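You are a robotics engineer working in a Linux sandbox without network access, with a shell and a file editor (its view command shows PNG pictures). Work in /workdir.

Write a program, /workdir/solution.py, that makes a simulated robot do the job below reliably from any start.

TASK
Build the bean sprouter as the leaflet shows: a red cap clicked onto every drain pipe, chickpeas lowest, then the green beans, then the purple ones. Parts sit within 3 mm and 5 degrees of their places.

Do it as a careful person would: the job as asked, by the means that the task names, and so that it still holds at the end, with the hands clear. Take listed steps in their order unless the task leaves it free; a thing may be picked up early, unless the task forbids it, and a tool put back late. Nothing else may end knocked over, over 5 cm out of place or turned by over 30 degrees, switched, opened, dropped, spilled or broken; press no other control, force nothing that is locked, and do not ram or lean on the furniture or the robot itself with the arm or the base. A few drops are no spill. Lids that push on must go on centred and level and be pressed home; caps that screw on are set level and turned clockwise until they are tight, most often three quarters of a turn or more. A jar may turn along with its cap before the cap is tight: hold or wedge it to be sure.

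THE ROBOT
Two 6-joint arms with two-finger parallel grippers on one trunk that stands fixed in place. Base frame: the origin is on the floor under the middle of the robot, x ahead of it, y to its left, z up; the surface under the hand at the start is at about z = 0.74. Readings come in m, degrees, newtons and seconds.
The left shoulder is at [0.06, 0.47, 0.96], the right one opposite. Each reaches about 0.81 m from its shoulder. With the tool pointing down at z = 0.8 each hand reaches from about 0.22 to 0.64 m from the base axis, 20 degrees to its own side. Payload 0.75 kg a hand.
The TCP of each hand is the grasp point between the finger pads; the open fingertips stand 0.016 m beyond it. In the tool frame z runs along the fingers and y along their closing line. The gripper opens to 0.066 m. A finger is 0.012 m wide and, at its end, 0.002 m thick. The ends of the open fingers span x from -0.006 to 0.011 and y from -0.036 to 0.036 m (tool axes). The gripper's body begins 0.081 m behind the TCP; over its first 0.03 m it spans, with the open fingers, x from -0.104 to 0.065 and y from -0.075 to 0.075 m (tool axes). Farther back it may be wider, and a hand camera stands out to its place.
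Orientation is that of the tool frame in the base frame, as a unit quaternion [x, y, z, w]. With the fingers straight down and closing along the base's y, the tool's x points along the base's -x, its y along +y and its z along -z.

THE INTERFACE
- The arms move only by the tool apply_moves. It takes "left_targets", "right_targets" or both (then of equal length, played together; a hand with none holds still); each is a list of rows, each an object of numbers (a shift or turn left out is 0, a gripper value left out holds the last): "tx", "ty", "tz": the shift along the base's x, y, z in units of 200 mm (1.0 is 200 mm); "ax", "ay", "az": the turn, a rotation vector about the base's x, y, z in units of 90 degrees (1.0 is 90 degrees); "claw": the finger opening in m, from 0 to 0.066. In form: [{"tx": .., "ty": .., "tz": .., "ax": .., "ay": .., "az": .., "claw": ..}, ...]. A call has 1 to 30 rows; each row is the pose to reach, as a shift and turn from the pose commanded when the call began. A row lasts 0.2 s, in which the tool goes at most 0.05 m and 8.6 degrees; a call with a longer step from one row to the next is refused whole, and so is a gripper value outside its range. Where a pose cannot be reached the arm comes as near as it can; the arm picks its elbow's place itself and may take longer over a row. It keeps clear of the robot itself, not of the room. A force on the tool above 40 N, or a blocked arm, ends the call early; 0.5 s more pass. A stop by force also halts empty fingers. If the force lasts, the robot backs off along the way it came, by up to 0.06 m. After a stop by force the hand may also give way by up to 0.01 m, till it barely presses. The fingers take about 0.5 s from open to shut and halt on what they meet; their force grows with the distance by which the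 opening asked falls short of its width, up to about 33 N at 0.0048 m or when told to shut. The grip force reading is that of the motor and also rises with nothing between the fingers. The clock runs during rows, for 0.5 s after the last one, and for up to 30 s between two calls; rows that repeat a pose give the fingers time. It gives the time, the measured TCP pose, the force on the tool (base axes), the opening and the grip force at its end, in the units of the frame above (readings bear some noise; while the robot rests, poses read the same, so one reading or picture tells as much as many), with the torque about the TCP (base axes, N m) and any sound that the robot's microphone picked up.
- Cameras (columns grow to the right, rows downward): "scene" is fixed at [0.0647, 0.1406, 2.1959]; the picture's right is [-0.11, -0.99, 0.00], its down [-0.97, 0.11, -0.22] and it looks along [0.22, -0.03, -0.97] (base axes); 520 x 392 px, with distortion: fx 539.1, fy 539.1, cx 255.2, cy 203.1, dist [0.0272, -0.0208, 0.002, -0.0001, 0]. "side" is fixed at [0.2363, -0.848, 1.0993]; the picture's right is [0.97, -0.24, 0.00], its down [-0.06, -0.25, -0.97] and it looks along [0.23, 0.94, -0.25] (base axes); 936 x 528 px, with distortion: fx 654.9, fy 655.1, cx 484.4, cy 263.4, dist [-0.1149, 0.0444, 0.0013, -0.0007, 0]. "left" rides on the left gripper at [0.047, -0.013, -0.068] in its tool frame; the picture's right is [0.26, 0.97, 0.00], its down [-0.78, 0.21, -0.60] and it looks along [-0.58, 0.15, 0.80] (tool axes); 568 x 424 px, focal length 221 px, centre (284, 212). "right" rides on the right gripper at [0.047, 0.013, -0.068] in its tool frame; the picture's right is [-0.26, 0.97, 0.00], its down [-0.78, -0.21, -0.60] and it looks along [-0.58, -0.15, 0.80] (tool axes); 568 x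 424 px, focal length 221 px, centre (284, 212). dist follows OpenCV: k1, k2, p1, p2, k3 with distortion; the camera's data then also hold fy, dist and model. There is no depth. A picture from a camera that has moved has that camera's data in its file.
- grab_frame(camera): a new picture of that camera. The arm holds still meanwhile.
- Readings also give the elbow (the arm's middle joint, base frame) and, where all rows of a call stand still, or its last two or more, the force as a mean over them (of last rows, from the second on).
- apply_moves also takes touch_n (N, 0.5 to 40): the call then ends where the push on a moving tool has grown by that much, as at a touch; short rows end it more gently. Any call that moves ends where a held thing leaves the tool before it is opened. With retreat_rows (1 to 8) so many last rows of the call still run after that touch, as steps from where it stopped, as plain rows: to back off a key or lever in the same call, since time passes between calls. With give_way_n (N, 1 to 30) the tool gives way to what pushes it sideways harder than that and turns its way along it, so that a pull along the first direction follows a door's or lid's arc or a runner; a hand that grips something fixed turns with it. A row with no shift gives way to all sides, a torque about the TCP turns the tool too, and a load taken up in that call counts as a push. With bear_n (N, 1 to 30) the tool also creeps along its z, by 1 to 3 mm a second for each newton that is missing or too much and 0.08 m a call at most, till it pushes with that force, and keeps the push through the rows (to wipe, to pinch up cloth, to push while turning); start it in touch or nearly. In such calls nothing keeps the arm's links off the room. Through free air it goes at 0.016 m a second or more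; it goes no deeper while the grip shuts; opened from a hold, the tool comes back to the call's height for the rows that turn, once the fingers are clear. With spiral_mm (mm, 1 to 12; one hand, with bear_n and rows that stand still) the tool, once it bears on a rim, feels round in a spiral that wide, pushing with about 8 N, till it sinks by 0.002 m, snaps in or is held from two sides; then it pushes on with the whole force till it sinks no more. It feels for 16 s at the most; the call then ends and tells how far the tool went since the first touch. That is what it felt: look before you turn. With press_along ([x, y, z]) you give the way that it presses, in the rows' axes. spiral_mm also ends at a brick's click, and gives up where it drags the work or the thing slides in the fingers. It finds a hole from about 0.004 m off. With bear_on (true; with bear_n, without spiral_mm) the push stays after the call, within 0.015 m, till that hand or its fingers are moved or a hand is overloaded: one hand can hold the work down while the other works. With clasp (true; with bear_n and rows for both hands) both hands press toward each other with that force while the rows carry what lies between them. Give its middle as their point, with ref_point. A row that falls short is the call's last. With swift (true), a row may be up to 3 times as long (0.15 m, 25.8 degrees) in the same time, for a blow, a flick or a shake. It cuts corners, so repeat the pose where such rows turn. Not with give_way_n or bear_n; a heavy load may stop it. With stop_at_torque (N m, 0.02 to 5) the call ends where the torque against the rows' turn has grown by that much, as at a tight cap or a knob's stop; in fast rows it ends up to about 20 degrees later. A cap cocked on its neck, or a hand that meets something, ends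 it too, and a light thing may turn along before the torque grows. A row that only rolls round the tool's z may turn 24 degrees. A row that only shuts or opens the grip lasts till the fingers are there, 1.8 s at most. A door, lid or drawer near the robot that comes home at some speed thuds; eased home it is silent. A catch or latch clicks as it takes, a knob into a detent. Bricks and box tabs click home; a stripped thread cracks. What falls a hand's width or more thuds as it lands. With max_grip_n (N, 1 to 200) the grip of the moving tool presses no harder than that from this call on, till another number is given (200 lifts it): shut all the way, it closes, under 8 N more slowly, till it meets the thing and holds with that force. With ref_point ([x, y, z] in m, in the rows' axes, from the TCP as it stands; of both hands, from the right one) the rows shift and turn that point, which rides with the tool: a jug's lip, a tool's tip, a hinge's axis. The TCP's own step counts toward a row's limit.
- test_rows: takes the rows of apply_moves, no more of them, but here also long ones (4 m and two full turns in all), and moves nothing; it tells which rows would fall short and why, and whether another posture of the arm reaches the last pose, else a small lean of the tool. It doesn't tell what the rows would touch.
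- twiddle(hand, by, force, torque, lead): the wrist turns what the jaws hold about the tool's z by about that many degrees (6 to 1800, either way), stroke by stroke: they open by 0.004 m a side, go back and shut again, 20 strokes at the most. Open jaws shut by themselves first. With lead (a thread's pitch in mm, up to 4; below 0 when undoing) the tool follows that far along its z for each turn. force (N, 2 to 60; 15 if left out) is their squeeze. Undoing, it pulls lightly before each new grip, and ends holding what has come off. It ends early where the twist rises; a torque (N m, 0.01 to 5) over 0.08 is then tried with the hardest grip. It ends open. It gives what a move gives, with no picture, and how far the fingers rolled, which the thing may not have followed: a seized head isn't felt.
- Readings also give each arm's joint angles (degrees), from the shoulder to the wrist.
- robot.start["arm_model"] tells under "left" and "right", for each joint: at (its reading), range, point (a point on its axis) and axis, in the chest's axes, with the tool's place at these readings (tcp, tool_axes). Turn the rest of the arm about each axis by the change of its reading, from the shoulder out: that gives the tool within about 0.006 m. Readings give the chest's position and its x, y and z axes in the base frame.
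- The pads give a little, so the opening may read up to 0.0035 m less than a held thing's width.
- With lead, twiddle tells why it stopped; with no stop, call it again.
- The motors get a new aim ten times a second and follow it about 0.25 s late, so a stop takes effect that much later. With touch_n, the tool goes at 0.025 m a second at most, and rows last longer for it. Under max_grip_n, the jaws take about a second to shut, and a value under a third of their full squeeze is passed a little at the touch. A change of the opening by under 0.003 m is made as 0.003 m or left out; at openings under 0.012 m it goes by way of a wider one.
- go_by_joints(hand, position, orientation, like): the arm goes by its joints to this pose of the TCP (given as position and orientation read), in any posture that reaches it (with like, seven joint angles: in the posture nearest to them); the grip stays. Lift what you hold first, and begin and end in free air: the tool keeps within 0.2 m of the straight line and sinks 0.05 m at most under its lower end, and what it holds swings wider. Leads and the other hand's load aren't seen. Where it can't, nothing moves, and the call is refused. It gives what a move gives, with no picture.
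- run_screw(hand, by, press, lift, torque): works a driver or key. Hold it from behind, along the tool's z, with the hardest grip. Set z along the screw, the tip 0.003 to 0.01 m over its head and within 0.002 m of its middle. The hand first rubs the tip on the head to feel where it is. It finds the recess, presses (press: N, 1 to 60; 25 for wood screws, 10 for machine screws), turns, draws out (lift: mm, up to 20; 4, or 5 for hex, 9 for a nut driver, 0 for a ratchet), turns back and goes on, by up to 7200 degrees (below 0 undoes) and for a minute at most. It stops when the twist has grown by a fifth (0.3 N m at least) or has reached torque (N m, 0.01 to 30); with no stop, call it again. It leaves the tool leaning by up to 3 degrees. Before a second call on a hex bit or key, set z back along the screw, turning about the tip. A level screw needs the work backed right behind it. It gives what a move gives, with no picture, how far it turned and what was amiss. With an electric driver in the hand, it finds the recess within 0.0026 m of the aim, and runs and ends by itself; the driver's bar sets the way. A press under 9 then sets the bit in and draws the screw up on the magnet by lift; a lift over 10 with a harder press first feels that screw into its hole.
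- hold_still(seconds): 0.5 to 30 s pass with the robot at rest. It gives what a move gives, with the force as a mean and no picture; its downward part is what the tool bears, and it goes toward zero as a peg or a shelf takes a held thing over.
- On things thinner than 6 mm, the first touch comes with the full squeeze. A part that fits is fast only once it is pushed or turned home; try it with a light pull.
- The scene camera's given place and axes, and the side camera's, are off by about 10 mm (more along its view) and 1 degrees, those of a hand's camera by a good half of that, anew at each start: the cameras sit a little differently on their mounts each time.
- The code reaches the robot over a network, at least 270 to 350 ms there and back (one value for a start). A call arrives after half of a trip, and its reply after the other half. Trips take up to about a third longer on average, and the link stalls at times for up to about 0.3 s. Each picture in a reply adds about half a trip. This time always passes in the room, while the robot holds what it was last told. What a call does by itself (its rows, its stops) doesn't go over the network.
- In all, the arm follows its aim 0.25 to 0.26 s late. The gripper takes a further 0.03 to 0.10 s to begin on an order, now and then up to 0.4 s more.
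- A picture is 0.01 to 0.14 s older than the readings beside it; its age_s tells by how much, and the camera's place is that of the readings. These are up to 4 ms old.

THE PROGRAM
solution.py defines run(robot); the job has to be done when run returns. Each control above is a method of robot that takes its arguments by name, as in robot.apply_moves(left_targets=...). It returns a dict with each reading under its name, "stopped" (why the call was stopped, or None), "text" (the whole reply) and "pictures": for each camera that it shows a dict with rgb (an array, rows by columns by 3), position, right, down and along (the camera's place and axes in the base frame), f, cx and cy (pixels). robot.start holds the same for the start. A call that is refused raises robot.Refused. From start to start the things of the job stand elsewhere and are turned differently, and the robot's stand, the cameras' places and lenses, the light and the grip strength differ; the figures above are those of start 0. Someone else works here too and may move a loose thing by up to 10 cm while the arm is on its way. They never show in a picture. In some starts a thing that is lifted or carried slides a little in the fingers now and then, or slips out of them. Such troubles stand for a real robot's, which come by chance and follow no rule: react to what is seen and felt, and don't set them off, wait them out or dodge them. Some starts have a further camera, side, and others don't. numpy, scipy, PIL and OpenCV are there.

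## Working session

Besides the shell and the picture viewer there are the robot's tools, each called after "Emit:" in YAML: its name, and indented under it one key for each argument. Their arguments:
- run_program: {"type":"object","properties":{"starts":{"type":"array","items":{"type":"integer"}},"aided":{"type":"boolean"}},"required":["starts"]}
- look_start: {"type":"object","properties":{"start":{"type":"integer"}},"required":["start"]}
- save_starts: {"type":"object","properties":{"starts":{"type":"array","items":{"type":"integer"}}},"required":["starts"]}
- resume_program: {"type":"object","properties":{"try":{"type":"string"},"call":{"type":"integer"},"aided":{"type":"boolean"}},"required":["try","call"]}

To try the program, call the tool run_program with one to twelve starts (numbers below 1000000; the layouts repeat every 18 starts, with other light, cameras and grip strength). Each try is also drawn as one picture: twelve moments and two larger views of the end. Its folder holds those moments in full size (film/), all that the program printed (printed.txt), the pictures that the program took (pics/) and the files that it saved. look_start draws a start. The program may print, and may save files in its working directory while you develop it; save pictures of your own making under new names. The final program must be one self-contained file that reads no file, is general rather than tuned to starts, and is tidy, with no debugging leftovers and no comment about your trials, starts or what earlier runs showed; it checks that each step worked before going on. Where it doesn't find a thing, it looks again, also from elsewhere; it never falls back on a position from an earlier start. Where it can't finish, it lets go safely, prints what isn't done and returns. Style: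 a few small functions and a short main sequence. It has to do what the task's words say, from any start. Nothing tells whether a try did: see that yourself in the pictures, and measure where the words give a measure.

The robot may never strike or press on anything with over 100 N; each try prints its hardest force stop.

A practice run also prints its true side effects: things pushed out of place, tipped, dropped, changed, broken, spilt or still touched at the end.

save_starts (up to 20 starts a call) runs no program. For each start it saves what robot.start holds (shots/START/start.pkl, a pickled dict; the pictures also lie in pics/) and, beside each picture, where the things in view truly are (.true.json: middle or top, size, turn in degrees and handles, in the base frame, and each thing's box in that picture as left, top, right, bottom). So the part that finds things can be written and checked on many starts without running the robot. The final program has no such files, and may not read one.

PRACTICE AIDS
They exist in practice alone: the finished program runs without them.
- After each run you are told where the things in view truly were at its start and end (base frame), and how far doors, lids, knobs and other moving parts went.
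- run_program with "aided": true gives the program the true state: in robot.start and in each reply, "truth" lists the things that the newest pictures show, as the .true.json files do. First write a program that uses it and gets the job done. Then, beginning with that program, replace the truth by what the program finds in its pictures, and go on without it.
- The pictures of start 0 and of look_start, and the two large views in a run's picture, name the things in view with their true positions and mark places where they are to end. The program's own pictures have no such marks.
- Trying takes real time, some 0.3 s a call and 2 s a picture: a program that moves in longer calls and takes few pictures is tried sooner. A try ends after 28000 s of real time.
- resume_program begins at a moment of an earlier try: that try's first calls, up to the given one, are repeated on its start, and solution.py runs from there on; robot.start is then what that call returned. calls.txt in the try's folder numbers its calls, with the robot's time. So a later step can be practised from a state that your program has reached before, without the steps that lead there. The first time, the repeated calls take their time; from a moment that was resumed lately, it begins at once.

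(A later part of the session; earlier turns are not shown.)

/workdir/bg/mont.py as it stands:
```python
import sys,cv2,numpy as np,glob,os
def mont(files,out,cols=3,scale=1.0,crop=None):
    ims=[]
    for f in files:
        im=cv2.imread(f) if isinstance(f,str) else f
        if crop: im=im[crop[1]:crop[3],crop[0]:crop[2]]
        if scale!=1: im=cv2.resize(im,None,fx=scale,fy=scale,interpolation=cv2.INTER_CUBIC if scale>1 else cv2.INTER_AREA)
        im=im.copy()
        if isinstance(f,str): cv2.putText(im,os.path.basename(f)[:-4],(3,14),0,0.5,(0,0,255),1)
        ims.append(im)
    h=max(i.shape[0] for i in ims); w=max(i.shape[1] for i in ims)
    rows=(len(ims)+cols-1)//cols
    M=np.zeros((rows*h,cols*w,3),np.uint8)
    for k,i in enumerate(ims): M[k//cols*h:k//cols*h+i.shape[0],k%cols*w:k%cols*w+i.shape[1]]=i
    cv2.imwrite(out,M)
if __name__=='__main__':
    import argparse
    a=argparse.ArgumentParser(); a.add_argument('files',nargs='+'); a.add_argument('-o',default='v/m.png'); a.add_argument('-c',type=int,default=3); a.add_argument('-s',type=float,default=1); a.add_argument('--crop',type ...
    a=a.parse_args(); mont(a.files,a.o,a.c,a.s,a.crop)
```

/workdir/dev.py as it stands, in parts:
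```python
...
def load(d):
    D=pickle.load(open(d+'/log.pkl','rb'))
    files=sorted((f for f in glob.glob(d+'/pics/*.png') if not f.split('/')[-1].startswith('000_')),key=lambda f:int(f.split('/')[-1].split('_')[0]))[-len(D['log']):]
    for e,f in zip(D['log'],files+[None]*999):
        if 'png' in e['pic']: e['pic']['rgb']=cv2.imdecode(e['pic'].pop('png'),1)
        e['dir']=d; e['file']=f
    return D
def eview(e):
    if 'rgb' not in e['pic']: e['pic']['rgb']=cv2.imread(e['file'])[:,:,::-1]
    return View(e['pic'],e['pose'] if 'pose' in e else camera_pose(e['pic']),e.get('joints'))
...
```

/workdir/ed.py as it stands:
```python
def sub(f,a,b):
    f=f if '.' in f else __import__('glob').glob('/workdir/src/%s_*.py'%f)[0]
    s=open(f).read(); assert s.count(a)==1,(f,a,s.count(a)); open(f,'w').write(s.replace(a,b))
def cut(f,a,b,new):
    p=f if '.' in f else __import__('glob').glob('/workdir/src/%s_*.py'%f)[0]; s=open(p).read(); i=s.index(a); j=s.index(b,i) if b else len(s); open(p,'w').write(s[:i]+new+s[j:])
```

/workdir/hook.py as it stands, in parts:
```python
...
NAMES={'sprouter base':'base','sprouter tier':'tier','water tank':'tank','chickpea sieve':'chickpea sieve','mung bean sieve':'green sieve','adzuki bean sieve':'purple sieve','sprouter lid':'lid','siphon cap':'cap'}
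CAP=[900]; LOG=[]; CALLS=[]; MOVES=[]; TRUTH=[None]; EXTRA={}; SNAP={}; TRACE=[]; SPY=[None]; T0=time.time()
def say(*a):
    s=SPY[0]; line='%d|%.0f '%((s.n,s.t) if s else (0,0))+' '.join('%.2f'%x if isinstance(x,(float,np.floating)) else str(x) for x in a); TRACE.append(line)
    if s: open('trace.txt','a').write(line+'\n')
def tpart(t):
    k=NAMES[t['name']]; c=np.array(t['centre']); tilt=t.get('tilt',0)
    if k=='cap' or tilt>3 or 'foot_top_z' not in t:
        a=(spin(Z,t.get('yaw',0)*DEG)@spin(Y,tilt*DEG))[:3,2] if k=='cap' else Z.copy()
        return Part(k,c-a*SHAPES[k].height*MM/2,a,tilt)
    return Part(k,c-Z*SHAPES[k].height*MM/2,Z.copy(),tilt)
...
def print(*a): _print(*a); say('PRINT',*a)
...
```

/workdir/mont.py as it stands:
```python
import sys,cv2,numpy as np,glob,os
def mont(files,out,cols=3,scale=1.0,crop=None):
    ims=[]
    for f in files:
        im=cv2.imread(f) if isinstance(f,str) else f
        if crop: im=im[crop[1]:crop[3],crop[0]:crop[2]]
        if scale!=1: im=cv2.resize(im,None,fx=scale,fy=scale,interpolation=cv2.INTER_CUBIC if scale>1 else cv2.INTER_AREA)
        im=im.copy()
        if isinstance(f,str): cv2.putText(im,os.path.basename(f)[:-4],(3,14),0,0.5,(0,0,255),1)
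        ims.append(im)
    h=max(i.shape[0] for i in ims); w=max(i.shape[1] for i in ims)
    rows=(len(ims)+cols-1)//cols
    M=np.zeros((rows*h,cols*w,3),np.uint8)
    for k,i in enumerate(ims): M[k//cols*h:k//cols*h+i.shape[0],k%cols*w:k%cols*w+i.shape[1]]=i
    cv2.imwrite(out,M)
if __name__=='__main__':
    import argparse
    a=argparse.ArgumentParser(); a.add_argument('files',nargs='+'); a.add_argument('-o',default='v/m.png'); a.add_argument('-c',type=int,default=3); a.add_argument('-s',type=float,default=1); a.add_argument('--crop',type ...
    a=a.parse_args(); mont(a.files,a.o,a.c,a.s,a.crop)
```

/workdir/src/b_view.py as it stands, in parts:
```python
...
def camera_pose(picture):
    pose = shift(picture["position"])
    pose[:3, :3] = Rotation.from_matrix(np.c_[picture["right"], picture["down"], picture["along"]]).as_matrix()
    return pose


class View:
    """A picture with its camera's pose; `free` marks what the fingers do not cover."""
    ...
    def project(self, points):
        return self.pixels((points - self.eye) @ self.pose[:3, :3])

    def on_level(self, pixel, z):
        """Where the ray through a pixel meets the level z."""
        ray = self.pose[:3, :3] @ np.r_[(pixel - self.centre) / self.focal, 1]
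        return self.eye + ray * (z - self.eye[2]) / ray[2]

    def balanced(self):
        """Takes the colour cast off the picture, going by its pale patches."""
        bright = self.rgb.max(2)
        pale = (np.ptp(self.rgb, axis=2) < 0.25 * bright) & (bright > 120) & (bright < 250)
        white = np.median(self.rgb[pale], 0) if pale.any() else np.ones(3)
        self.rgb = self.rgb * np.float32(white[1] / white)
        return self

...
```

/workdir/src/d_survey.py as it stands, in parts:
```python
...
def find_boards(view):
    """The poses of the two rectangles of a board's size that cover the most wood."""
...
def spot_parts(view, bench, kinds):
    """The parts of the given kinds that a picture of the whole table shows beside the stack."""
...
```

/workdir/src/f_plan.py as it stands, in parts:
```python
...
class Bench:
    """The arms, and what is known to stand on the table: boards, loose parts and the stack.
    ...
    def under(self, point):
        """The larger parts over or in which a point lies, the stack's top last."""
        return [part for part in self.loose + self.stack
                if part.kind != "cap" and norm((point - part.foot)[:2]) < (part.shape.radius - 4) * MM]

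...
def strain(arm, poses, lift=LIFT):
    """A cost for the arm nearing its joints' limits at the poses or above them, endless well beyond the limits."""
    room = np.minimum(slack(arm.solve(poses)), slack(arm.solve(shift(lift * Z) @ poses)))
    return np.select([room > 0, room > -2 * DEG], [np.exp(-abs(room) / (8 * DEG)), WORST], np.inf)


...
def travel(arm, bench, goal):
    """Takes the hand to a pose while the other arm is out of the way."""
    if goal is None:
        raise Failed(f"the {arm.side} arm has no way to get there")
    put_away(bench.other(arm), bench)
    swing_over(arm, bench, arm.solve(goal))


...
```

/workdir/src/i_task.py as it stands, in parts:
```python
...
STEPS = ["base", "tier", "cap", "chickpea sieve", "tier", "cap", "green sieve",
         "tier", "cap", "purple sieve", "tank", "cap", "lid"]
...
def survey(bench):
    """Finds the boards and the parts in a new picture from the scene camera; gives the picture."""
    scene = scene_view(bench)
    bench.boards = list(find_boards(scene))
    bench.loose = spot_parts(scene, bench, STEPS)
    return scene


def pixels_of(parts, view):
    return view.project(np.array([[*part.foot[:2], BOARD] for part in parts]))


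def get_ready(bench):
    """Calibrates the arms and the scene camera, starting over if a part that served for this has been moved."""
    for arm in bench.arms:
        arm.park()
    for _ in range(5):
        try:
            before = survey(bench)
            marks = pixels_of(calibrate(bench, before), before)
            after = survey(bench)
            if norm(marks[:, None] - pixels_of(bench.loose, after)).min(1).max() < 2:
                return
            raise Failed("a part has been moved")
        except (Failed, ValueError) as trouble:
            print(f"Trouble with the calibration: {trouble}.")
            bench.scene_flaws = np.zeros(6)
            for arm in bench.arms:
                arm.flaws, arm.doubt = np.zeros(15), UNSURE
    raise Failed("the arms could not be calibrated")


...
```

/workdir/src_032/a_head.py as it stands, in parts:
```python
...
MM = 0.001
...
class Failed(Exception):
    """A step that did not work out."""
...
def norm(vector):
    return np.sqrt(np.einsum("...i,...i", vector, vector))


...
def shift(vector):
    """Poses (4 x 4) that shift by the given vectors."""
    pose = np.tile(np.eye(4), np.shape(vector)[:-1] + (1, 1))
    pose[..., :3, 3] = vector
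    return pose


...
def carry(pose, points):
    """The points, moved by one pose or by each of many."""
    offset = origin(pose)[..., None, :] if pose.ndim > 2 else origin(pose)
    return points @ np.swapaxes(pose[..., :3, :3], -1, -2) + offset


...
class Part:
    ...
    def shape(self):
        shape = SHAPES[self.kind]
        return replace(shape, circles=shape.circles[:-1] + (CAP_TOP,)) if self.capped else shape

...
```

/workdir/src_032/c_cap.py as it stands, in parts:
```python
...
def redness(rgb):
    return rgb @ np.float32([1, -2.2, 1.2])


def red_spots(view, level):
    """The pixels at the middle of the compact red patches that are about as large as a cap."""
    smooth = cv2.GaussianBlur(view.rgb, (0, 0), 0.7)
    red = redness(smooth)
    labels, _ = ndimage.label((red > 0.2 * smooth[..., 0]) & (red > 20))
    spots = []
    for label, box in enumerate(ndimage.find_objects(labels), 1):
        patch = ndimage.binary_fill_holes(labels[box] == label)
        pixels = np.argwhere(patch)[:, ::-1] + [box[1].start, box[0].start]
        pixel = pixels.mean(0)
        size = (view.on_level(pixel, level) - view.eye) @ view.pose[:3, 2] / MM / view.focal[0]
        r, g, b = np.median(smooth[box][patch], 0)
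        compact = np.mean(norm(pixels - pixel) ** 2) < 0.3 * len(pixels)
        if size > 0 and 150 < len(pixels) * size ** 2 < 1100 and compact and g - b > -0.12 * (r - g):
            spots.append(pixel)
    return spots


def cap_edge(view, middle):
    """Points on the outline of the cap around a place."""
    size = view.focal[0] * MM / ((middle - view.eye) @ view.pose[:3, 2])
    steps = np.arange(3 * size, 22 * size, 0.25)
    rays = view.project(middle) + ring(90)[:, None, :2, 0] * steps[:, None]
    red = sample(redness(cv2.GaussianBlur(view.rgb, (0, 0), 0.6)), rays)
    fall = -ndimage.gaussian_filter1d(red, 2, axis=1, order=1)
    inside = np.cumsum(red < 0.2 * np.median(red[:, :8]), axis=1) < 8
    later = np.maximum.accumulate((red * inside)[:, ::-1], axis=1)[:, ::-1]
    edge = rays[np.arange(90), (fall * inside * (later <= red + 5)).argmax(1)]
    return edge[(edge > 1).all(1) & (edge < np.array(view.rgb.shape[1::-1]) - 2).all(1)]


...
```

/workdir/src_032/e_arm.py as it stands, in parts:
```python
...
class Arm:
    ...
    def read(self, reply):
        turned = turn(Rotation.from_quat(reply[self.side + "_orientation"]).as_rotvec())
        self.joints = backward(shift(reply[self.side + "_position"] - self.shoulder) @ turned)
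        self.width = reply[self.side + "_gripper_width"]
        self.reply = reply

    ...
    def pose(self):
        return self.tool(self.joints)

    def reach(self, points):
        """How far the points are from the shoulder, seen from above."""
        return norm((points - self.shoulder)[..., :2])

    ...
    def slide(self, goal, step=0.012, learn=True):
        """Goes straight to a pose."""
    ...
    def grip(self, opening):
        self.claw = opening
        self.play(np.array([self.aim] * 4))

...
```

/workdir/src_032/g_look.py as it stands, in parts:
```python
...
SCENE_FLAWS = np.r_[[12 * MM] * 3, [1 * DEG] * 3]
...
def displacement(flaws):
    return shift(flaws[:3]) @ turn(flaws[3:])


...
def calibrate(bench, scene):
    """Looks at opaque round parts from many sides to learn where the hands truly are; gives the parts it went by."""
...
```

```bash
cd /workdir && export OMP_NUM_THREADS=1 OPENBLAS_NUM_THREADS=1 && cat > t84.py <<'EOF'
exec(open('dev.py').read())
D=load('runs/033_start158')
S=[e for e in D['log'] if e['cam']=='scene']
print([e['n'] for e in S])
for e in S[:6]:
    v=eview(e).balanced(); b=Bench.__new__(Bench); b.stack=[]; b.boards=list(find_boards(v)); P=spot_parts(v,b,STEPS)
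    T=[tpart(t) for t in e['truth'] if t['name'] in NAMES]
    print(e['n'],[(p.kind[:5],pixels_of([p],v)[0].round(1).tolist(),round(float(p.quality),2),int(min(norm((t.foot-p.foot)[:2]) for t in T if t.kind==p.kind)/MM)) for p in P if p.kind!='cap'])
EOF
python3 t84.py; grep -c sight runs/033_start158/trace.txt; grep "adjust\|PRINT" runs/033_start158/trace.txt | cut -c1-330 | head -8
```

```text
[3, 70, 71, 131, 132, 192, 193, 253, 254, 314]
3 [('tank', [212.5, 231.7], 0.77, 35), ('green', [429.9, 96.6], 0.56, 47), ('purpl', [374.4, 194.7], 0.79, 35), ('lid', [447.3, 173.7], 0.78, 37), ('base', [273.1, 164.0], 0.77, 26), ('chick', [350.7, 134.0], 0.49, 40), ('tier', [131.6, 183.7], 0.6, 40), ('tier', [196.8, 168.7], 0.6, 38), ('tier', [143.9, 249.3], 0.53, 35)]
70 [('tank', [212.5, 231.7], 0.77, 35), ('green', [429.9, 96.6], 0.56, 47), ('purpl', [399.3, 210.5], 0.79, 36), ('lid', [447.3, 173.7], 0.79, 37), ('base', [273.1, 164.0], 0.77, 26), ('chick', [350.7, 134.0], 0.49, 40), ('tier', [196.5, 167.7], 0.61, 40), ('tier', [131.8, 184.8], 0.6, 38), ('tier', [143.9, 249.3], 0.53, 35)]
71 [('tank', [212.5, 231.7], 0.77, 35), ('green', [429.9, 96.6], 0.56, 47), ('purpl', [399.3, 210.5], 0.79, 36), ('lid', [447.3, 173.7], 0.78, 37), ('base', [273.1, 164.0], 0.77, 26), ('chick', [350.7, 134.0], 0.49, 40), ('tier', [131.8, 184.8], 0.61, 38), ('tier', [196.5, 167.7], 0.6, 40), ('tier', [143.9, 249.3], 0.53, 35)]
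131 [('tank', [212.5, 231.7], 0.77, 35), ('green', [429.9, 96.6], 0.56, 47), ('purpl', [399.3, 210.5], 0.79, 36), ('lid', [447.3, 173.7], 0.78, 37), ('base', [273.1, 164.0], 0.77, 26), ('chick', [350.7, 134.0], 0.49, 40), ('tier', [131.8, 184.8], 0.6, 38), ('tier', [197.9, 168.5], 0.6, 38), ('tier', [143.9, 249.3], 0.52, 35)]
132 [('tank', [212.5, 231.7], 0.77, 35), ('green', [429.9, 96.6], 0.56, 47), ('purpl', [399.3, 210.5], 0.79, 36), ('lid', [447.3, 173.7], 0.79, 37), ('base', [273.1, 164.0], 0.77, 26), ('chick', [350.7, 134.0], 0.5, 40), ('tier', [196.5, 167.7], 0.61, 40), ('tier', [131.8, 184.8], 0.6, 38), ('tier', [143.9, 249.3], 0.53, 35)]
192 [('tank', [212.5, 231.7], 0.76, 35), ('green', [429.9, 96.6], 0.56, 47), ('purpl', [399.3, 210.5], 0.79, 36), ('lid', [447.3, 173.7], 0.79, 37), ('base', [273.1, 164.0], 0.77, 26), ('chick', [350.7, 134.0], 0.49, 40), ('tier', [131.8, 184.8], 0.61, 38), ('tier', [196.5, 167.7], 0.6, 40), ('tier', [143.9, 249.3], 0.53, 35)]
124
31|82  adjust cpu 0.06 [(array([ 0.1,  0.1,  0.1,  0.5,  0.2, -1.3,  0.7,  0.3, -1. , -0.8, -0.2, -0.5,  1. , -0.2,  0.4]), array([0.4, 0.4, 0.5, 0.4, 0.6]))] [ 0.2  0.8  0.2 -0.6 -0.1 -0.6]
67|171  adjust cpu 0.10 [(array([-0.3,  0.1,  0.1,  0.5,  0.2, -1.3,  0.7,  0.2, -1. , -0.8, -0.1, -0.4,  0.6,  0.3,  0.3]), array([0.3, 0.4, 0.6, 0.4, 0.5])), (array([ 0.3,  0. ,  0.2, -0.5,  0.8,  0.8,  0. , -0.1, -1.2,  0.1,  0.2,  0.4,  1. , -0.3,  0.7]), array([0.3, 0.3, 0.2, 0.4, 0.1]))] [ 0.4  1.   0.4 -1.1  0.   0.2]
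70|177 PRINT Trouble with the calibration: a part has been moved.
100|259  adjust cpu 0.06 [(array([ 0.2,  0.1, -0. ,  0.5,  0.4, -1.3,  0.7,  0.2, -1.1, -0.9, -0. , -0.4,  1. , -0.2,  0.2]), array([0.3, 0.3, 0.6, 0.4, 0.6]))] [ 0.2  0.8  0.4 -0.6 -0.2 -0.5]
128|334  adjust cpu 0.10 [(array([-0.2,  0.1,  0. ,  0.5,  0.3, -1.3,  0.7,  0.2, -1.1, -0.9, -0. , -0.4,  0.6,  0.1,  0.2]), array([0.3, 0.3, 0.6, 0.4, 0.6])), (array([ 0.2,  0.1,  0.1, -0.5,  0.8,  0.7,  0. , -0.1, -1.5,  0.2,  0.4,  0.5,  1. , -0.1,  0.6]), array([0.4, 0.5, 0.4, 0.3, 0.2]))] [ 0.4  1.   0.5 -1.1  0.   0.2]
131|340 PRINT Trouble with the calibration: a part has been moved.
161|426  adjust cpu 0.07 [(array([ 0.2,  0.1, -0. ,  0.5,  0.4, -1.3,  0.7,  0.2, -1.2, -0.9, -0.1, -0.4,  1. , -0.2,  0.1]), array([0.4, 0.4, 0.3, 0.5, 0.6]))] [ 0.2  0.8  0.4 -0.5 -0.2 -0.5]
189|499  adjust cpu 0.10 [(array([-0.2,  0.1,  0. ,  0.5,  0.3, -1.3,  0.7,  0.2, -1.2, -0.9, -0.1, -0.4,  0.6,  0.1,  0.2]), array([0.4, 0.4, 0.3, 0.5, 0.5])), (array([ 0.2,  0.1,  0.1, -0.5,  0.8,  0.7,  0. , -0.1, -1.5,  0.1,  0.4,  0.5,  1. , -0.1,  0.6]), array([0.4, 0.6, 0.3, 0.3, 0.2]))] [ 0.5  1.   0.5 -1.1 -0.   0.2]
```

```bash
cd /workdir && for r in 159 161 160; do echo == $r; grep -A45 "DROP" runs/033_start$r/trace.txt | grep -v "settle\|down\|grip" | cut -c1-190; done
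```

```text
== 159
140|350 DROP into tank
140|350 PRINT Trouble with the cap: test drop.
147|364   refit left True cap [290. 270. 761.] lean 89.8 q 0.96 err [4.5 1.2 0.1] tilt 89 moved [ 9.2 -6.5  9.1]  cpu 1.54
147|364   plan cap 5.22 left tilt 10
147|364   plan cap 0.77 left tilt 0
149|372   refit left True cap [290. 270. 761.] lean 89.9 q 0.95 err [ 4.7  1.4 -0. ] tilt 89 moved [ 0.  -0.  -0.1]  cpu 1.54
155|384   held cap [290. 270. 823.] lean 89.7 q 0.70 err [5.  1.5 0.5] tilt 89 shift [-0.2  0.3 -1.2] [-0.   0.3 -0.4] w 16.60
158|392   held cap [430. 475. 770.] lean 88.6 q 0.64 err [ 3.7 -0.9  1.6] tilt 90 shift [ 0.3 -0.2 -0.5] [-0.  -0.4 -1.4] w 16.60
162|401   release (array([430.4, 462.9, 750.2]), array([ 93.9, 426.7, -28.8]), 'F', [-0.6, 0.5, -0.8])
164|405   refit left True cap [430. 474. 749.] lean 90.0 q 0.94 err [ 4.  -1.5 -0.2] tilt 89 moved [-0.5 -1.4 -1.4]  cpu 0.76
164|405   plan cap 1.52 left tilt 28
164|405   plan cap 7.00 None None
167|413   refit left True cap [430. 473. 749.] lean 90.0 q 1.00 err [ 3.6 -1.6  0. ] tilt 89 moved [-0.3 -0.2  0.2]  cpu 0.78
173|425   held cap [430. 474. 811.] lean 88.6 q 0.72 err [ 3.  -2.3 -0.4] tilt 89 shift [ 0.7  0.2 -0. ] [ 0.8  0.7 -1.4] w 16.60
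177|436   held cap [495. 416. 786.] lean 9.2 q 0.51 err [ 4.4 -2.6 -0. ] tilt 8 shift [ 0.  -0.4 -0.4] [-0.5 -0.2  0.8] w 16.60
181|444   release (array([495. , 417. , 753.8]), array([158.5, 380.8, -25.2]), 'F', [-1.9, -0.4, 0.8])
183|449   refit left True cap [495. 418. 764.] lean 0.0 q 0.97 err [ 4.1 -0.9 -0. ] tilt 0 moved [ 0.1  1.  -1.8]  cpu 0.85
183|449   plan cap 0.57 left tilt 0
187|461   refit right True tier [326.  26. 802.] lean 0.2 q 0.51 err [ 6.1 -1.7  0.7] tilt 0 moved [-10.5  -9.8   0.7] TRUE rel [0. 0. 0.] tilt 0 cpu 0.27
187|461   stack moved [-10.3  -9.9   0. ]
191|471   refit left True tier [325.  28. 802.] lean 0.4 q 0.50 err [ 5.4 -0.1  0.9] tilt 0 moved [-0.6  1.5  0.9] TRUE rel [0. 0. 0.] tilt 0 cpu 0.25
191|471   stack moved [-0.8  1.7  0. ]
191|471   sway [-0. -0.] true [-1. -1.]
193|476   refit left True cap [495. 418. 764.] lean 0.1 q 0.97 err [ 3.6 -1.2 -0. ] tilt 0 moved [-0.5 -0.2  0. ]  cpu 0.98
198|486   held cap [496. 419. 825.] lean 1.5 q 0.80 err [ 4.2 -1.1 -0.1] tilt 0 shift [-0.4  0.6 -0.2] [0.2 1.2 0. ] w 16.60
202|495   held cap [325.  28. 826.] lean 1.8 q 0.74 err [ 6.2  0.2 -0.2] tilt 2 shift [-0.5  0.1  0.7] [-1.8  0.4  0. ] w 16.60
202|495   stack moved [-0.1  0.5  0. ]
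202|495   line tilt 1 True tier [325.  28. 802.] lean 0.2 q 0.51 err [5.2 0.4 1.4] tilt 0 moved [-0.1  0.5  1.4] TRUE rel [-1. -0. 35.] tilt 2 est [-0.3  0.1 33.4]
206|506   !! apply_moves None ['heard: snap']
206|506    press 2 [0.2 0.6 1.7] [ 0.3 -0.   0.3] True 16.60
== 161
135|348 DROP into purple sieve
135|348 PRINT Trouble with the cap: test drop.
142|363   refit left True cap [295. 238. 761.] lean 90.0 q 0.92 err [-0.5  0.8 -0.1] tilt 89 moved [11.4 -4.2  8.9]  cpu 0.77
142|363   plan cap 5.40 left tilt 28
142|363   plan cap 0.87 left tilt 10
144|371   refit left True cap [294. 238. 761.] lean 90.1 q 1.00 err [-0.9  1.   0.1] tilt 89 moved [-0.6 -0.1  0.2]  cpu 0.91
149|382   held cap [295. 237. 821.] lean 88.5 q 0.55 err [ 0.7  1.2 -0.6] tilt 89 shift [-0.4  0.5  0.1] [-1.3 -0.  -1.9] w 23.00
152|389   held cap [321. 460. 782.] lean 89.7 q 0.77 err [-0.2 -1.  -0. ] tilt 91 shift [ 0.1  0.8 -0.3] [ 0.3 -0.  -0.3] w 23.00
156|398   release (array([317.8, 447.3, 762.2]), array([ -6.7, 407.2, -16.8]), 'F', [0.4, -0.4, 0.4])
158|401   refit left True cap [316. 460. 761.] lean 89.9 q 1.00 err [-0.8  0.   0. ] tilt 90 moved [-4.8  1.2 -1.2]  cpu 0.86
158|401   plan cap 1.73 left tilt 28
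158|401   plan cap 7.00 None None
160|408   refit left True cap [316. 459. 761.] lean 89.9 q 0.99 err [-1.4 -0.6  0.1] tilt 90 moved [-0.6 -0.6  0.1]  cpu 0.80
165|418   held cap [315. 459. 822.] lean 90.7 q 0.80 err [-0.9 -1.   0. ] tilt 90 shift [ 0.8  0.2 -0.8] [-0.3  0.1  0.6] w 17.00
169|428   held cap [521. 496. 773.] lean 8.1 q 0.65 err [-0.3 -0.6 -0.6] tilt 7 shift [ 0.  -0.2 -0.4] [ 0.1  0.1 -0.1] w 17.00
173|437   release (array([520.2, 497. , 741.4]), array([195.7, 456.9, -37.6]), 'F', [3.4, 1.6, -0.9])
175|441   refit left True cap [520. 497. 752.] lean 0.1 q 0.98 err [ 0.1 -1.2  0.1] tilt 0 moved [-0.1 -0.2 -1.3]  cpu 0.83
175|441   plan cap 0.77 left tilt 10
181|458   refit right True tier [327.  38. 801.] lean 0.4 q 0.57 err [-0.4 -1.1 -0.1] tilt 0 moved [ 2.  -2.1 -0.1] TRUE rel [0. 0. 0.] tilt 0 cpu 0.34
181|458   stack moved [ 2.2 -2.3  0. ]
186|471   refit left True tier [326.  40. 802.] lean 0.4 q 0.59 err [-0.7  0.6  1.3] tilt 0 moved [-0.5  1.9  1.3] TRUE rel [0. 0. 0.] tilt 0 cpu 0.25
186|471   stack moved [-0.2  1.8  0. ]
186|471   sway [ 0.9 -0. ] true [1. 0.]
188|476   refit left True cap [519. 497. 752.] lean 0.2 q 0.98 err [-0.5 -1.4 -0. ] tilt 0 moved [-0.6 -0.2 -0.1]  cpu 0.97
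193|487   held cap [523. 496. 811.] lean 3.5 q 0.84 err [-0.2 -2.  -0.8] tilt 1 shift [-0.8  1.1  0.5] [-3.2  1.8  0.7] w 16.80
197|498   held cap [327.  39. 827.] lean 2.2 q 0.74 err [-1.2 -1.2 -0.7] tilt 3 shift [-0.1 -0.   0. ] [-2.1  0.1  0.5] w 16.80
197|498   stack moved [-0.2 -0.1  0. ]
197|498   line tilt 13 True tier [326.  40. 802.] lean 0.2 q 0.56 err [-0.8  0.5  0.9] tilt 0 moved [-0.2 -0.1  0.9] TRUE rel [ 1.  1. 37.] tilt 3 est [ 1.  -0.3 35.4]
200|506   !! apply_moves None ['heard: snap']
200|506    press 1 [-0.9  0.3 -0.4] [-0.1  0.4  0.3] True 16.80
== 160
124|325 DROP into tank
124|325 PRINT Trouble with the cap: test drop.
131|345   refit left True cap [347. 325. 761.] lean 90.0 q 0.98 err [ 4.1 -5.9 -0.1] tilt 89 moved [-7.   7.2  8.9]  cpu 1.02
131|345   plan cap 3.14 left tilt 28
131|345   plan cap 7.00 None None
133|352   refit left True cap [347. 325. 761.] lean 90.0 q 1.00 err [ 3.6 -5.8  0.1] tilt 89 moved [-0.5  0.1  0.1]  cpu 0.69
138|362   held cap [347. 326. 823.] lean 89.3 q 0.73 err [ 3.8 -5.2  0.1] tilt 89 shift [-0.3  0.3 -0.5] [ 0.2 -0.4 -0.5] w 16.80
142|373   held cap [491. 385. 786.] lean 7.3 q 0.68 err [ 3.6 -6.5  0.4] tilt 8 shift [1.2 0.2 0.7] [ 0.5  0.4 -1. ] w 16.80
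146|382   release (array([489.2, 385.3, 754.2]), array([162.9, 345.5, -24.8]), 'F', [-2.8, 1.3, 1.8])
149|390   refit left True cap [490. 385. 764.] lean 0.2 q 0.98 err [ 3.5 -6.4  0.1] tilt 0 moved [ 0.3 -0.7 -2.2]  cpu 0.75
149|390   plan cap 0.47 left tilt 0
153|403   refit right False tier [326.  40. 801.] lean 0.0 q 0.00 moved [0. 0. 0.]  cpu 0.31
155|407   refit right False tier [326.  40. 801.] lean 0.0 q 0.00 moved [0. 0. 0.]  cpu 0.23
157|412   refit right False tier [326.  40. 801.] lean 0.0 q 0.00 moved [0. 0. 0.]  cpu 0.91
159|416   refit right False tier [326.  40. 801.] lean 0.0 q 0.00 moved [0. 0. 0.]  cpu 0.93
161|421   refit right False tier [326.  40. 801.] lean 0.0 q 0.00 moved [0. 0. 0.]  cpu 0.24
163|425   refit right True tier [324.  37. 803.] lean 0.3 q 0.40 moved [-2.6 -2.8  1.8]  cpu 0.25
163|425   stack moved [-2.4 -2.7  0. ]
167|435   refit left False tier [324.  37. 801.] lean 0.0 q 0.00 moved [0. 0. 0.]  cpu 0.26
169|439   refit left False tier [324.  37. 801.] lean 0.0 q 0.00 moved [0. 0. 0.]  cpu 0.29
171|443   refit left False tier [324.  37. 801.] lean 0.0 q 0.00 moved [0. 0. 0.]  cpu 0.96
173|448   refit left False tier [324.  37. 801.] lean 0.0 q 0.00 moved [0. 0. 0.]  cpu 0.98
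175|453   refit left True tier [324.  37. 805.] lean 0.5 q 0.39 moved [-0.4 -0.4  4. ]  cpu 0.34
175|453   stack moved [-0.1 -0.5  0. ]
175|453   sway [-0.8 -0.5] true None
177|457   refit left True cap [490. 385. 764.] lean 0.2 q 0.95 err [ 3.8 -6.3  0. ] tilt 0 moved [ 0.3  0.1 -0. ]  cpu 1.39
183|470   held cap [491. 383. 823.] lean 0.7 q 0.84 err [ 3.7 -6.5  0.2] tilt 0 shift [-0.6 -0.1 -0.2] [-0.8  0.3  0. ] w 16.40
187|480   held cap [324.  37. 828.] lean 1.0 q 0.72 err [ 2.9 -6.  -0.4] tilt 1 shift [ 0.1 -0.  -0.3] [0.2 0.7 0. ] w 16.40
187|480   stack moved [-1.   0.8  0. ]
187|480   line tilt 1 True tier [323.  37. 804.] lean 0.4 q 0.37 moved [-1.   0.8  2.5]  est [ 1.1 -0.6 34.1]
192|493    press 3 [ -4.4   6.4 -13.4] [ 1.3  1.  -0. ] False 16.40
196|509   release (array([323.9,  37.6, 768.4]), array([  1. ,   0.1, -10.6]), 'F', [1.5, -3.5, 0.6])
196|509 PRINT Trouble with the cap: the left arm has no way to get there.
```

```bash
cd /workdir && export OMP_NUM_THREADS=1 OPENBLAS_NUM_THREADS=1 && cat > t85.py <<'EOF'
exec(open('dev.py').read())
D=load('runs/033_start158')
S=[e for e in D['log'] if e['cam']=='scene']
def sv(e,fl):
    v=eview(e); v=View(e['pic'],camera_pose(e['pic'])@displacement(fl)).balanced(); b=Bench.__new__(Bench); b.stack=[]; b.boards=list(find_boards(v)); P=spot_parts(v,b,STEPS)
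    T=[tpart(t) for t in e['truth'] if t['name'] in NAMES]
    print(e['n'],[(p.kind[:5],pixels_of([p],v)[0].round(1).tolist(),round(float(p.quality),2),int(min(norm((t.foot-p.foot)[:2]) for t in T if t.kind==p.kind)/MM)) for p in P if p.shape.tints])
sv(S[2],np.zeros(6))
for f in ([.4,1,.5,-1.1,0,.2],[.5,1,.5,-1.1,0,.2],[.4,1,.4,-1.1,0,.2]): sv(S[3],np.array(f)*SCENE_FLAWS)
cv2.imwrite('v/m.png',cv2.resize(cv2.imread(S[3]['file']),None,fx=2,fy=2,interpolation=cv2.INTER_CUBIC))
EOF
python3 t85.py; sed -n 71,100p runs/033_start158/trace.txt | grep sight | cut -c1-150 | head -5; grep -B4 "DROP" runs/033_start159/trace.txt runs/033_start160/trace.txt | cut -c1-220; python3 - <<'EOF'
import pickle,numpy as np
for r,n in ((159,140),(160,124)):
    D=pickle.load(open(f'/workdir/runs/033_start{r}/log.pkl','rb'))
    for c in D['calls']:
        if n-3<=c['n']<=n: print(r,c['n'],list(c['kw'])[0],np.round(c['r']['right_position'],3),np.round(c['r']['right_force'],1))
EOF
```

```text
71 [('tank', [212.5, 231.7], 0.77, 35), ('green', [429.9, 96.6], 0.56, 47), ('purpl', [399.3, 210.5], 0.79, 36), ('lid', [447.3, 173.7], 0.78, 37), ('base', [273.1, 164.0], 0.77, 26), ('chick', [350.7, 134.0], 0.49, 40)]
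131 [('tank', [212.6, 231.1], 0.78, 3), ('green', [429.3, 97.5], 0.61, 4), ('purpl', [398.9, 210.8], 0.81, 0), ('lid', [446.0, 174.6], 0.79, 3), ('base', [274.1, 162.9], 0.76, 9), ('chick', [351.0, 133.4], 0.53, 3)]
131 [('tank', [212.0, 231.1], 0.79, 3), ('green', [429.8, 97.2], 0.62, 6), ('purpl', [399.4, 210.5], 0.81, 2), ('lid', [445.4, 174.6], 0.79, 3), ('base', [273.7, 159.5], 0.76, 1), ('chick', [350.5, 133.4], 0.51, 3)]
131 [('tank', [211.5, 231.3], 0.78, 5), ('green', [430.2, 97.3], 0.61, 6), ('purpl', [398.7, 210.8], 0.82, 0), ('lid', [445.8, 174.7], 0.79, 3), ('base', [274.1, 163.0], 0.77, 9), ('chick', [350.9, 133.5], 0.53, 3)]
165|436  sight right (0, 0) lid [ 412. -370.  757.] lean 3.4 q 0.73 err [  3.7   5.7 -13.3] tilt 0 [-15.4   8.4 -13.3] cpu 0.81
167|440  sight right (0, 25) purple sieve [ 366. -250.  766.] lean 1.0 q 0.60 err [10.6  0.   0.4] tilt 0 [3.6 1.8 0.7] cpu 1.11
169|445  sight right (-80, 0) base [538. -32. 763.] lean 0.9 q 0.72 err [ 1.9 -3.2  1.2] tilt 0 [-1.7 -6.7  0.6] cpu 0.56
171|451  sight right (80, 0) lid [ 408. -380.  770.] lean 0.2 q 0.78 err [ 0.2 -3.7  0.2] tilt 0 [ 1.8 -0.6  0.4] cpu 0.73
173|454  sight right (40, 30) purple sieve [ 354. -250.  765.] lean 0.3 q 0.68 err [-0.7 -0.5 -1. ] tilt 0 [-0.9 -0.  -0.6] cpu 1.20
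runs/033_start159/trace.txt-133|333    settle 0 [ 0.4 -0.2  0.6] [-0.2 -0.1 -0.1]
runs/033_start159/trace.txt-134|335    grip 0.00 16.90
runs/033_start159/trace.txt-136|337   held cap [ 322. -124.  823.] lean 89.1 q 0.71 err [ 6.3 -2.7  0.6] tilt 90 shift [ 0.6 -0.5 -0.8] [ 0.3 -0.2 -0.8] w 16.90
runs/033_start159/trace.txt-140|350    grip 40.00 39.80
runs/033_start159/trace.txt:140|350 DROP into tank
--
runs/033_start160/trace.txt-117|306    settle 0 [-0.7  0.   1. ] [-0.1 -0.  -0.2]
runs/033_start160/trace.txt-118|308    grip 0.00 17.10
runs/033_start160/trace.txt-120|310   held cap [ 292. -133.  821.] lean 89.3 q 0.69 err [ 4.7 -6.  -0.2] tilt 90 shift [-0.2  0.2 -0.6] [ 0.3  0.8 -0.5] w 17.10
runs/033_start160/trace.txt-124|325    grip 40.00 38.80
runs/033_start160/trace.txt:124|325 DROP into tank
159 137 right_targets [0.314 0.    0.841] [1.  3.2 5.1]
159 138 right_targets [0.315 0.002 0.822] [0.8 1.9 1.6]
159 139 right_targets [0.313 0.001 0.807] [0.3 0.3 0.2]
159 140 right_targets [0.315 0.002 0.813] [-1.3 -5.2  0.8]
160 121 right_targets [0.286 0.023 0.838] [-3.5 -5.9  0.6]
160 122 right_targets [0.288 0.026 0.83 ] [-2.5 -5.9 17.3]
160 123 right_targets [0.289 0.027 0.83 ] [-1.4 -7.  14.2]
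160 124 right_targets [0.286 0.025 0.81 ] [5.5 7.3 5.7]
```

View /workdir/v/m.png

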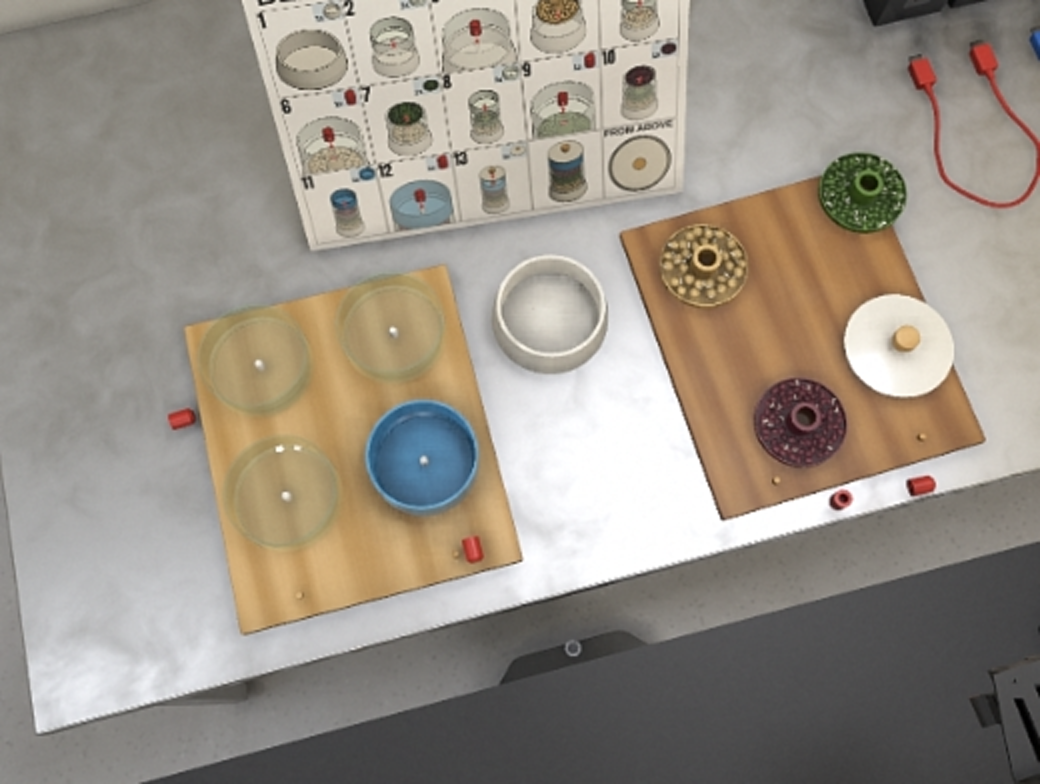

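```bash
cd /workdir && export OMP_NUM_THREADS=1 OPENBLAS_NUM_THREADS=1 && python3 - <<'EOF'
from ed import *
cut('i','def pixels_of','def get_ready','''def likeness(part, before, after):
    """How alike two pictures from the fixed camera are around a part (1 at the most)."""
    pixel = before.project(part.middle).tolist()
    patches = [cv2.getRectSubPix(cv2.GaussianBlur(view.rgb, (0, 0), 1.0), (51, 51), pixel) for view in (before, after)]
    return cv2.matchTemplate(*patches, cv2.TM_CCOEFF_NORMED).item()


''')
sub('i','''            marks = pixels_of(calibrate(bench, before), before)
            after = survey(bench)
            if norm(marks[:, None] - pixels_of(bench.loose, after)).min(1).max() < 2:
''','''            marks = calibrate(bench, before)
            after = survey(bench)
            if all(likeness(mark, before, after) > 0.9 for mark in marks):
''')
EOF
cat > t86.py <<'EOF'
exec(open('dev.py').read())
R=[]; SH=[]
for d in sorted(glob.glob('runs/0[23]*')):
    if int(d[5:8])<22: continue
    try: D=load(d)
    except Exception: continue
    S=[e for e in D['log'] if e['cam']=='scene' and e['truth'] and e['file']][:2]
    if len(S)<2: continue
    a,b=[eview(e).balanced() for e in S]
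    T=[[tpart(t) for t in e['truth'] if t['name'] in NAMES] for e in S]
    for p in T[0]:
        if not p.shape.tints: continue
        mv=min([norm(q.foot-p.foot) for q in T[1] if q.kind==p.kind]+[1])/MM
        R.append((mv,likeness(p,a,b),d,p.kind))
        if mv<1.5:
            c=copy.copy(b); row=[]
            for s in (1,2,3,5):
                c.rgb=np.roll(b.rgb,s,1); row.append(likeness(p,a,c))
            SH.append(row)
st=sorted([r for r in R if r[0]<1.5],key=lambda r:r[1]); mv=sorted([r for r in R if r[0]>=1.5],key=lambda r:-r[1])
print(len(st),[(round(r[1],3),r[2][5:],r[3]) for r in st[:8]]); print(len(mv),[(round(r[0]),round(r[1],2),r[3]) for r in mv])
np.set_printoptions(precision=3); print('shifted 1,2,3,5 px',np.percentile(SH,[0,50,100],axis=0))
EOF
python3 t86.py
```

```text
425 [(0.947, '029_start126', 'purple sieve'), (0.96, '033_start158', 'chickpea sieve'), (0.992, '030_start130', 'chickpea sieve'), (0.993, '029_start126', 'green sieve'), (0.993, '030_start136', 'lid'), (0.994, '033_start159', 'chickpea sieve'), (0.995, '029_start126', 'chickpea sieve'), (0.995, '022_start82', 'chickpea sieve')]
7 [(56, 0.66, 'purple sieve'), (31, 0.53, 'tank'), (30, 0.53, 'tank'), (52, 0.11, 'lid'), (55, -0.0, 'base'), (62, -0.07, 'purple sieve'), (60, -0.15, 'base')]
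shifted 1,2,3,5 px [[0.852 0.594 0.355 0.153]
 [0.982 0.936 0.876 0.752]
 [0.995 0.983 0.971 0.949]]
```

```bash
cd /workdir && export OMP_NUM_THREADS=1 OPENBLAS_NUM_THREADS=1 && python3 - <<'EOF'
from ed import *
sub('i','before, after) > 0.9 for','before, after) > 0.85 for')
EOF
cat > t87.py <<'EOF'
exec(open('dev.py').read())
D=load('runs/033_start161')
e=[e for e in D['log'] if e['cam']=='scene' and e['n']>135][0]
v=eview(e).balanced(); print([v.on_level(p,.761).round(3).tolist() for p in red_spots(v,.761)])
px=v.project(np.array([.43,-.115,.77])); print(px)
im=cv2.getRectSubPix(v.rgb,(81,81),px.tolist()); red=redness(cv2.GaussianBlur(im,(0,0),.7))
mont([cv2.resize(im[...,::-1].clip(0,255).astype(np.uint8),None,fx=5,fy=5,interpolation=0),cv2.resize(np.dstack([(red*2).clip(0,255).astype(np.uint8)]*3),None,fx=5,fy=5,interpolation=0)],'v/m.png',2)
EOF
python3 t87.py
```

```text
[[0.915, 0.076, 0.761], [0.961, 0.047, 0.761], [0.287, 0.336, 0.761], [0.835, -0.058, 0.761], [0.287, 0.239, 0.761], [0.797, -0.115, 0.761], [0.298, -0.256, 0.761]]
[332.3 266.6]
```

View /workdir/v/m.png

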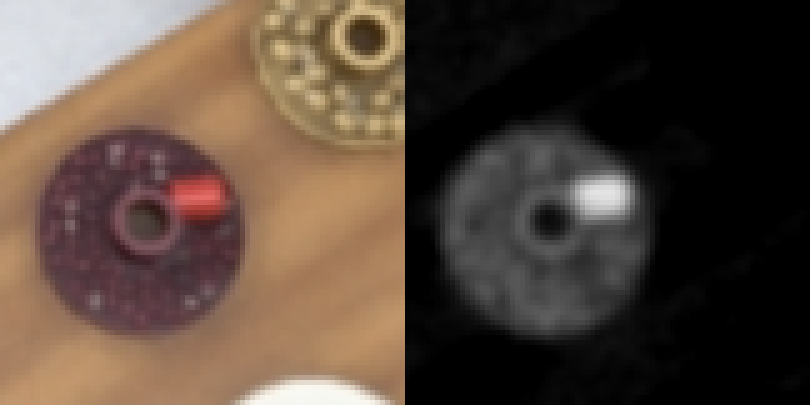

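```bash
cd /workdir && export OMP_NUM_THREADS=1 OPENBLAS_NUM_THREADS=1 && python3 - <<'EOF'
from ed import *
cut('c','def red_spots','def cap_edge','''def cap_like(view, smooth, patch, box, level):
    """The middle of a patch in a box of the picture if it is compact, plain red and of a cap's size, else None."""
    patch = ndimage.binary_fill_holes(patch)
    pixels = np.argwhere(patch)[:, ::-1] + [box[1].start, box[0].start]
    pixel = pixels.mean(0)
    size = (view.on_level(pixel, level) - view.eye) @ view.pose[:3, 2] / MM / view.focal[0]
    r, g, b = np.median(smooth[box][patch], 0)
    compact = np.mean(norm(pixels - pixel) ** 2) < 0.3 * len(pixels)
    return pixel if size > 0 and 150 < len(pixels) * size ** 2 < 1100 and compact and g - b > -0.12 * (r - g) else None


def red_spots(view, level):
    """The pixels at the middle of the patches that may be caps. Against purple beans, only the reddest counts."""
    smooth = cv2.GaussianBlur(view.rgb, (0, 0), 0.7)
    red = redness(smooth)
    labels, _ = ndimage.label((red > 0.2 * smooth[..., 0]) & (red > 20))
    spots = []
    for label, box in enumerate(ndimage.find_objects(labels), 1):
        own = red[box] * (labels[box] == label)
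        pixels = [cap_like(view, smooth, own > share * own.max(), box, level) for share in (0, 0.6)]
        spots += [pixel for pixel in pixels if pixel is not None][:1]
    return spots


''')
EOF
awk 'length>120' src/*.py; cat > t88.py <<'EOF'
exec(open('dev.py').read())
new=red_spots; src=open('src_032/c_cap.py').read(); G=dict(globals()); exec(src,G); old=G['red_spots']
n=0; extra=[]; ims=[]; t=[0,0]
for d in sorted(glob.glob('runs/03[23]*')):
    D=load(d)
    for e in D['log'][::2]+[e for e in D['log'] if e['cam']=='scene' and '033' in d]:
        if not e['file'] or not e['truth']: continue
        v=eview(e); v=v.balanced() if e['cam']=='scene' else v
        t0=time.time(); a=old(v,.761); t1=time.time(); b=new(v,.761); t[0]+=t1-t0; t[1]+=time.time()-t1; n+=1; e['pic'].pop('rgb')
        caps=[np.array(x['centre']) for x in e['truth'] if x['name']=='siphon cap']
        for p in b:
            if not any(norm(p-q)<1 for q in a):
                w=v.on_level(p,.761); dist=min([norm(w-v.on_level(v.project(c),.761)) for c in caps]+[9])
                if w[0]<.7 and dist>.025: ims.append(cv2.resize(cv2.getRectSubPix(v.rgb,(81,81),p.tolist())[...,::-1].clip(0,255).astype(np.uint8),None,fx=2,fy=2))
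                extra.append((d[-8:],e['n'],e['cam'],w.round(2).tolist(),round(dist,3)))
print(n,t,len(extra),'true',sum(x[-1]<.025 for x in extra),'far',sum(x[3][0]>=.7 for x in extra),'false near',[x for x in extra if x[-1]>=.025 and x[3][0]<.7][:20])
if ims: mont(ims[:24],'v/m.png',6)
EOF
python3 t88.py
```

```text
1160 [8.613647937774658, 10.31804370880127] 439 true 90 far 295 false near [('start115', 444, 'scene', [0.37, -0.01, 0.76], np.float64(0.031)), ('start140', 720, 'right', [0.69, -0.5, 0.76], np.float64(0.541)), ('start140', 720, 'right', [0.69, -0.57, 0.76], np.float64(0.604)), ('start140', 724, 'right', [0.69, -0.57, 0.76], np.float64(0.608)), ('start140', 861, 'right', [0.69, -0.5, 0.76], np.float64(0.512)), ('start140', 861, 'right', [0.69, -0.57, 0.76], np.float64(0.576)), ('start143', 321, 'left', [0.69, -0.35, 0.76], np.float64(0.384)), ('start144', 535, 'scene', [0.35, 0.1, 0.76], np.float64(0.041)), ('start150', 59, 'right', [0.69, -0.5, 0.76], np.float64(0.376)), ('start150', 59, 'right', [0.68, -0.57, 0.76], np.float64(0.395)), ('start150', 118, 'right', [0.68, -0.5, 0.76], np.float64(0.374)), ('start150', 118, 'right', [0.69, -0.57, 0.76], np.float64(0.397)), ('start150', 187, 'left', [0.67, -0.45, 0.76], np.float64(0.35)), ('start150', 537, 'left', [0.31, -0.32, 0.76], np.float64(0.069)), ('start152', 670, 'scene', [0.41, 0.1, 0.76], np.float64(0.027)), ('start153', 199, 'right', [0.69, -0.51, 0.76], np.float64(0.388)), ('start153', 199, 'right', [0.69, -0.58, 0.76], np.float64(0.389)), ('start155', 31, 'left', [0.69, -0.47, 0.76], np.float64(0.373)), ('start155', 60, 'right', [0.68, -0.4, 0.76], np.float64(0.348)), ('start156', 7, 'left', [0.68, -0.49, 0.76], np.float64(0.387))]
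```

```bash
cd /workdir && export OMP_NUM_THREADS=1 OPENBLAS_NUM_THREADS=1 && cp src_032/c_cap.py src/c_cap.py && cat > x10.py <<'EOF'
# dev test: let a cap fall into a loose part within reach, then see whether it is fetched from there
CAP[0]=400
_pick=pick; DROPPED=[]
def pick(arm,bench,part,pose):
    _pick(arm,bench,part,pose)
    if part.kind=='cap' and not DROPPED:
        rng=np.random.default_rng(int(abs(part.foot[1])*1e4)); a=rng.random()*6.28
        for c in sorted([p for p in bench.loose if p.kind in('tier','tank','chickpea sieve','green sieve')],key=lambda p:arm.reach(p.foot)):
            spot=c.foot+np.r_[np.cos(a),np.sin(a),0]*.028+Z*(c.shape.height+16)*MM
            g=shift(spot-carry(arm.pose,arm.held.middle))@arm.pose
            if strain(arm,g[None],.03)[0]<1:
                DROPPED.append(len(bench.stack)); travel(arm,bench,shift(.03*Z)@g); arm.slide(g); arm.grip(.04); say('DROP into',c.kind)
                raise Failed('test drop')
_add=add
def add(bench,kind):
    if len(bench.stack)>=(DROPPED[0]+1 if DROPPED else 6): raise Failed('test end')
    _add(bench,kind)
EOF
python3 build.py hook.py x10.py
```

```text
1777 lines
```

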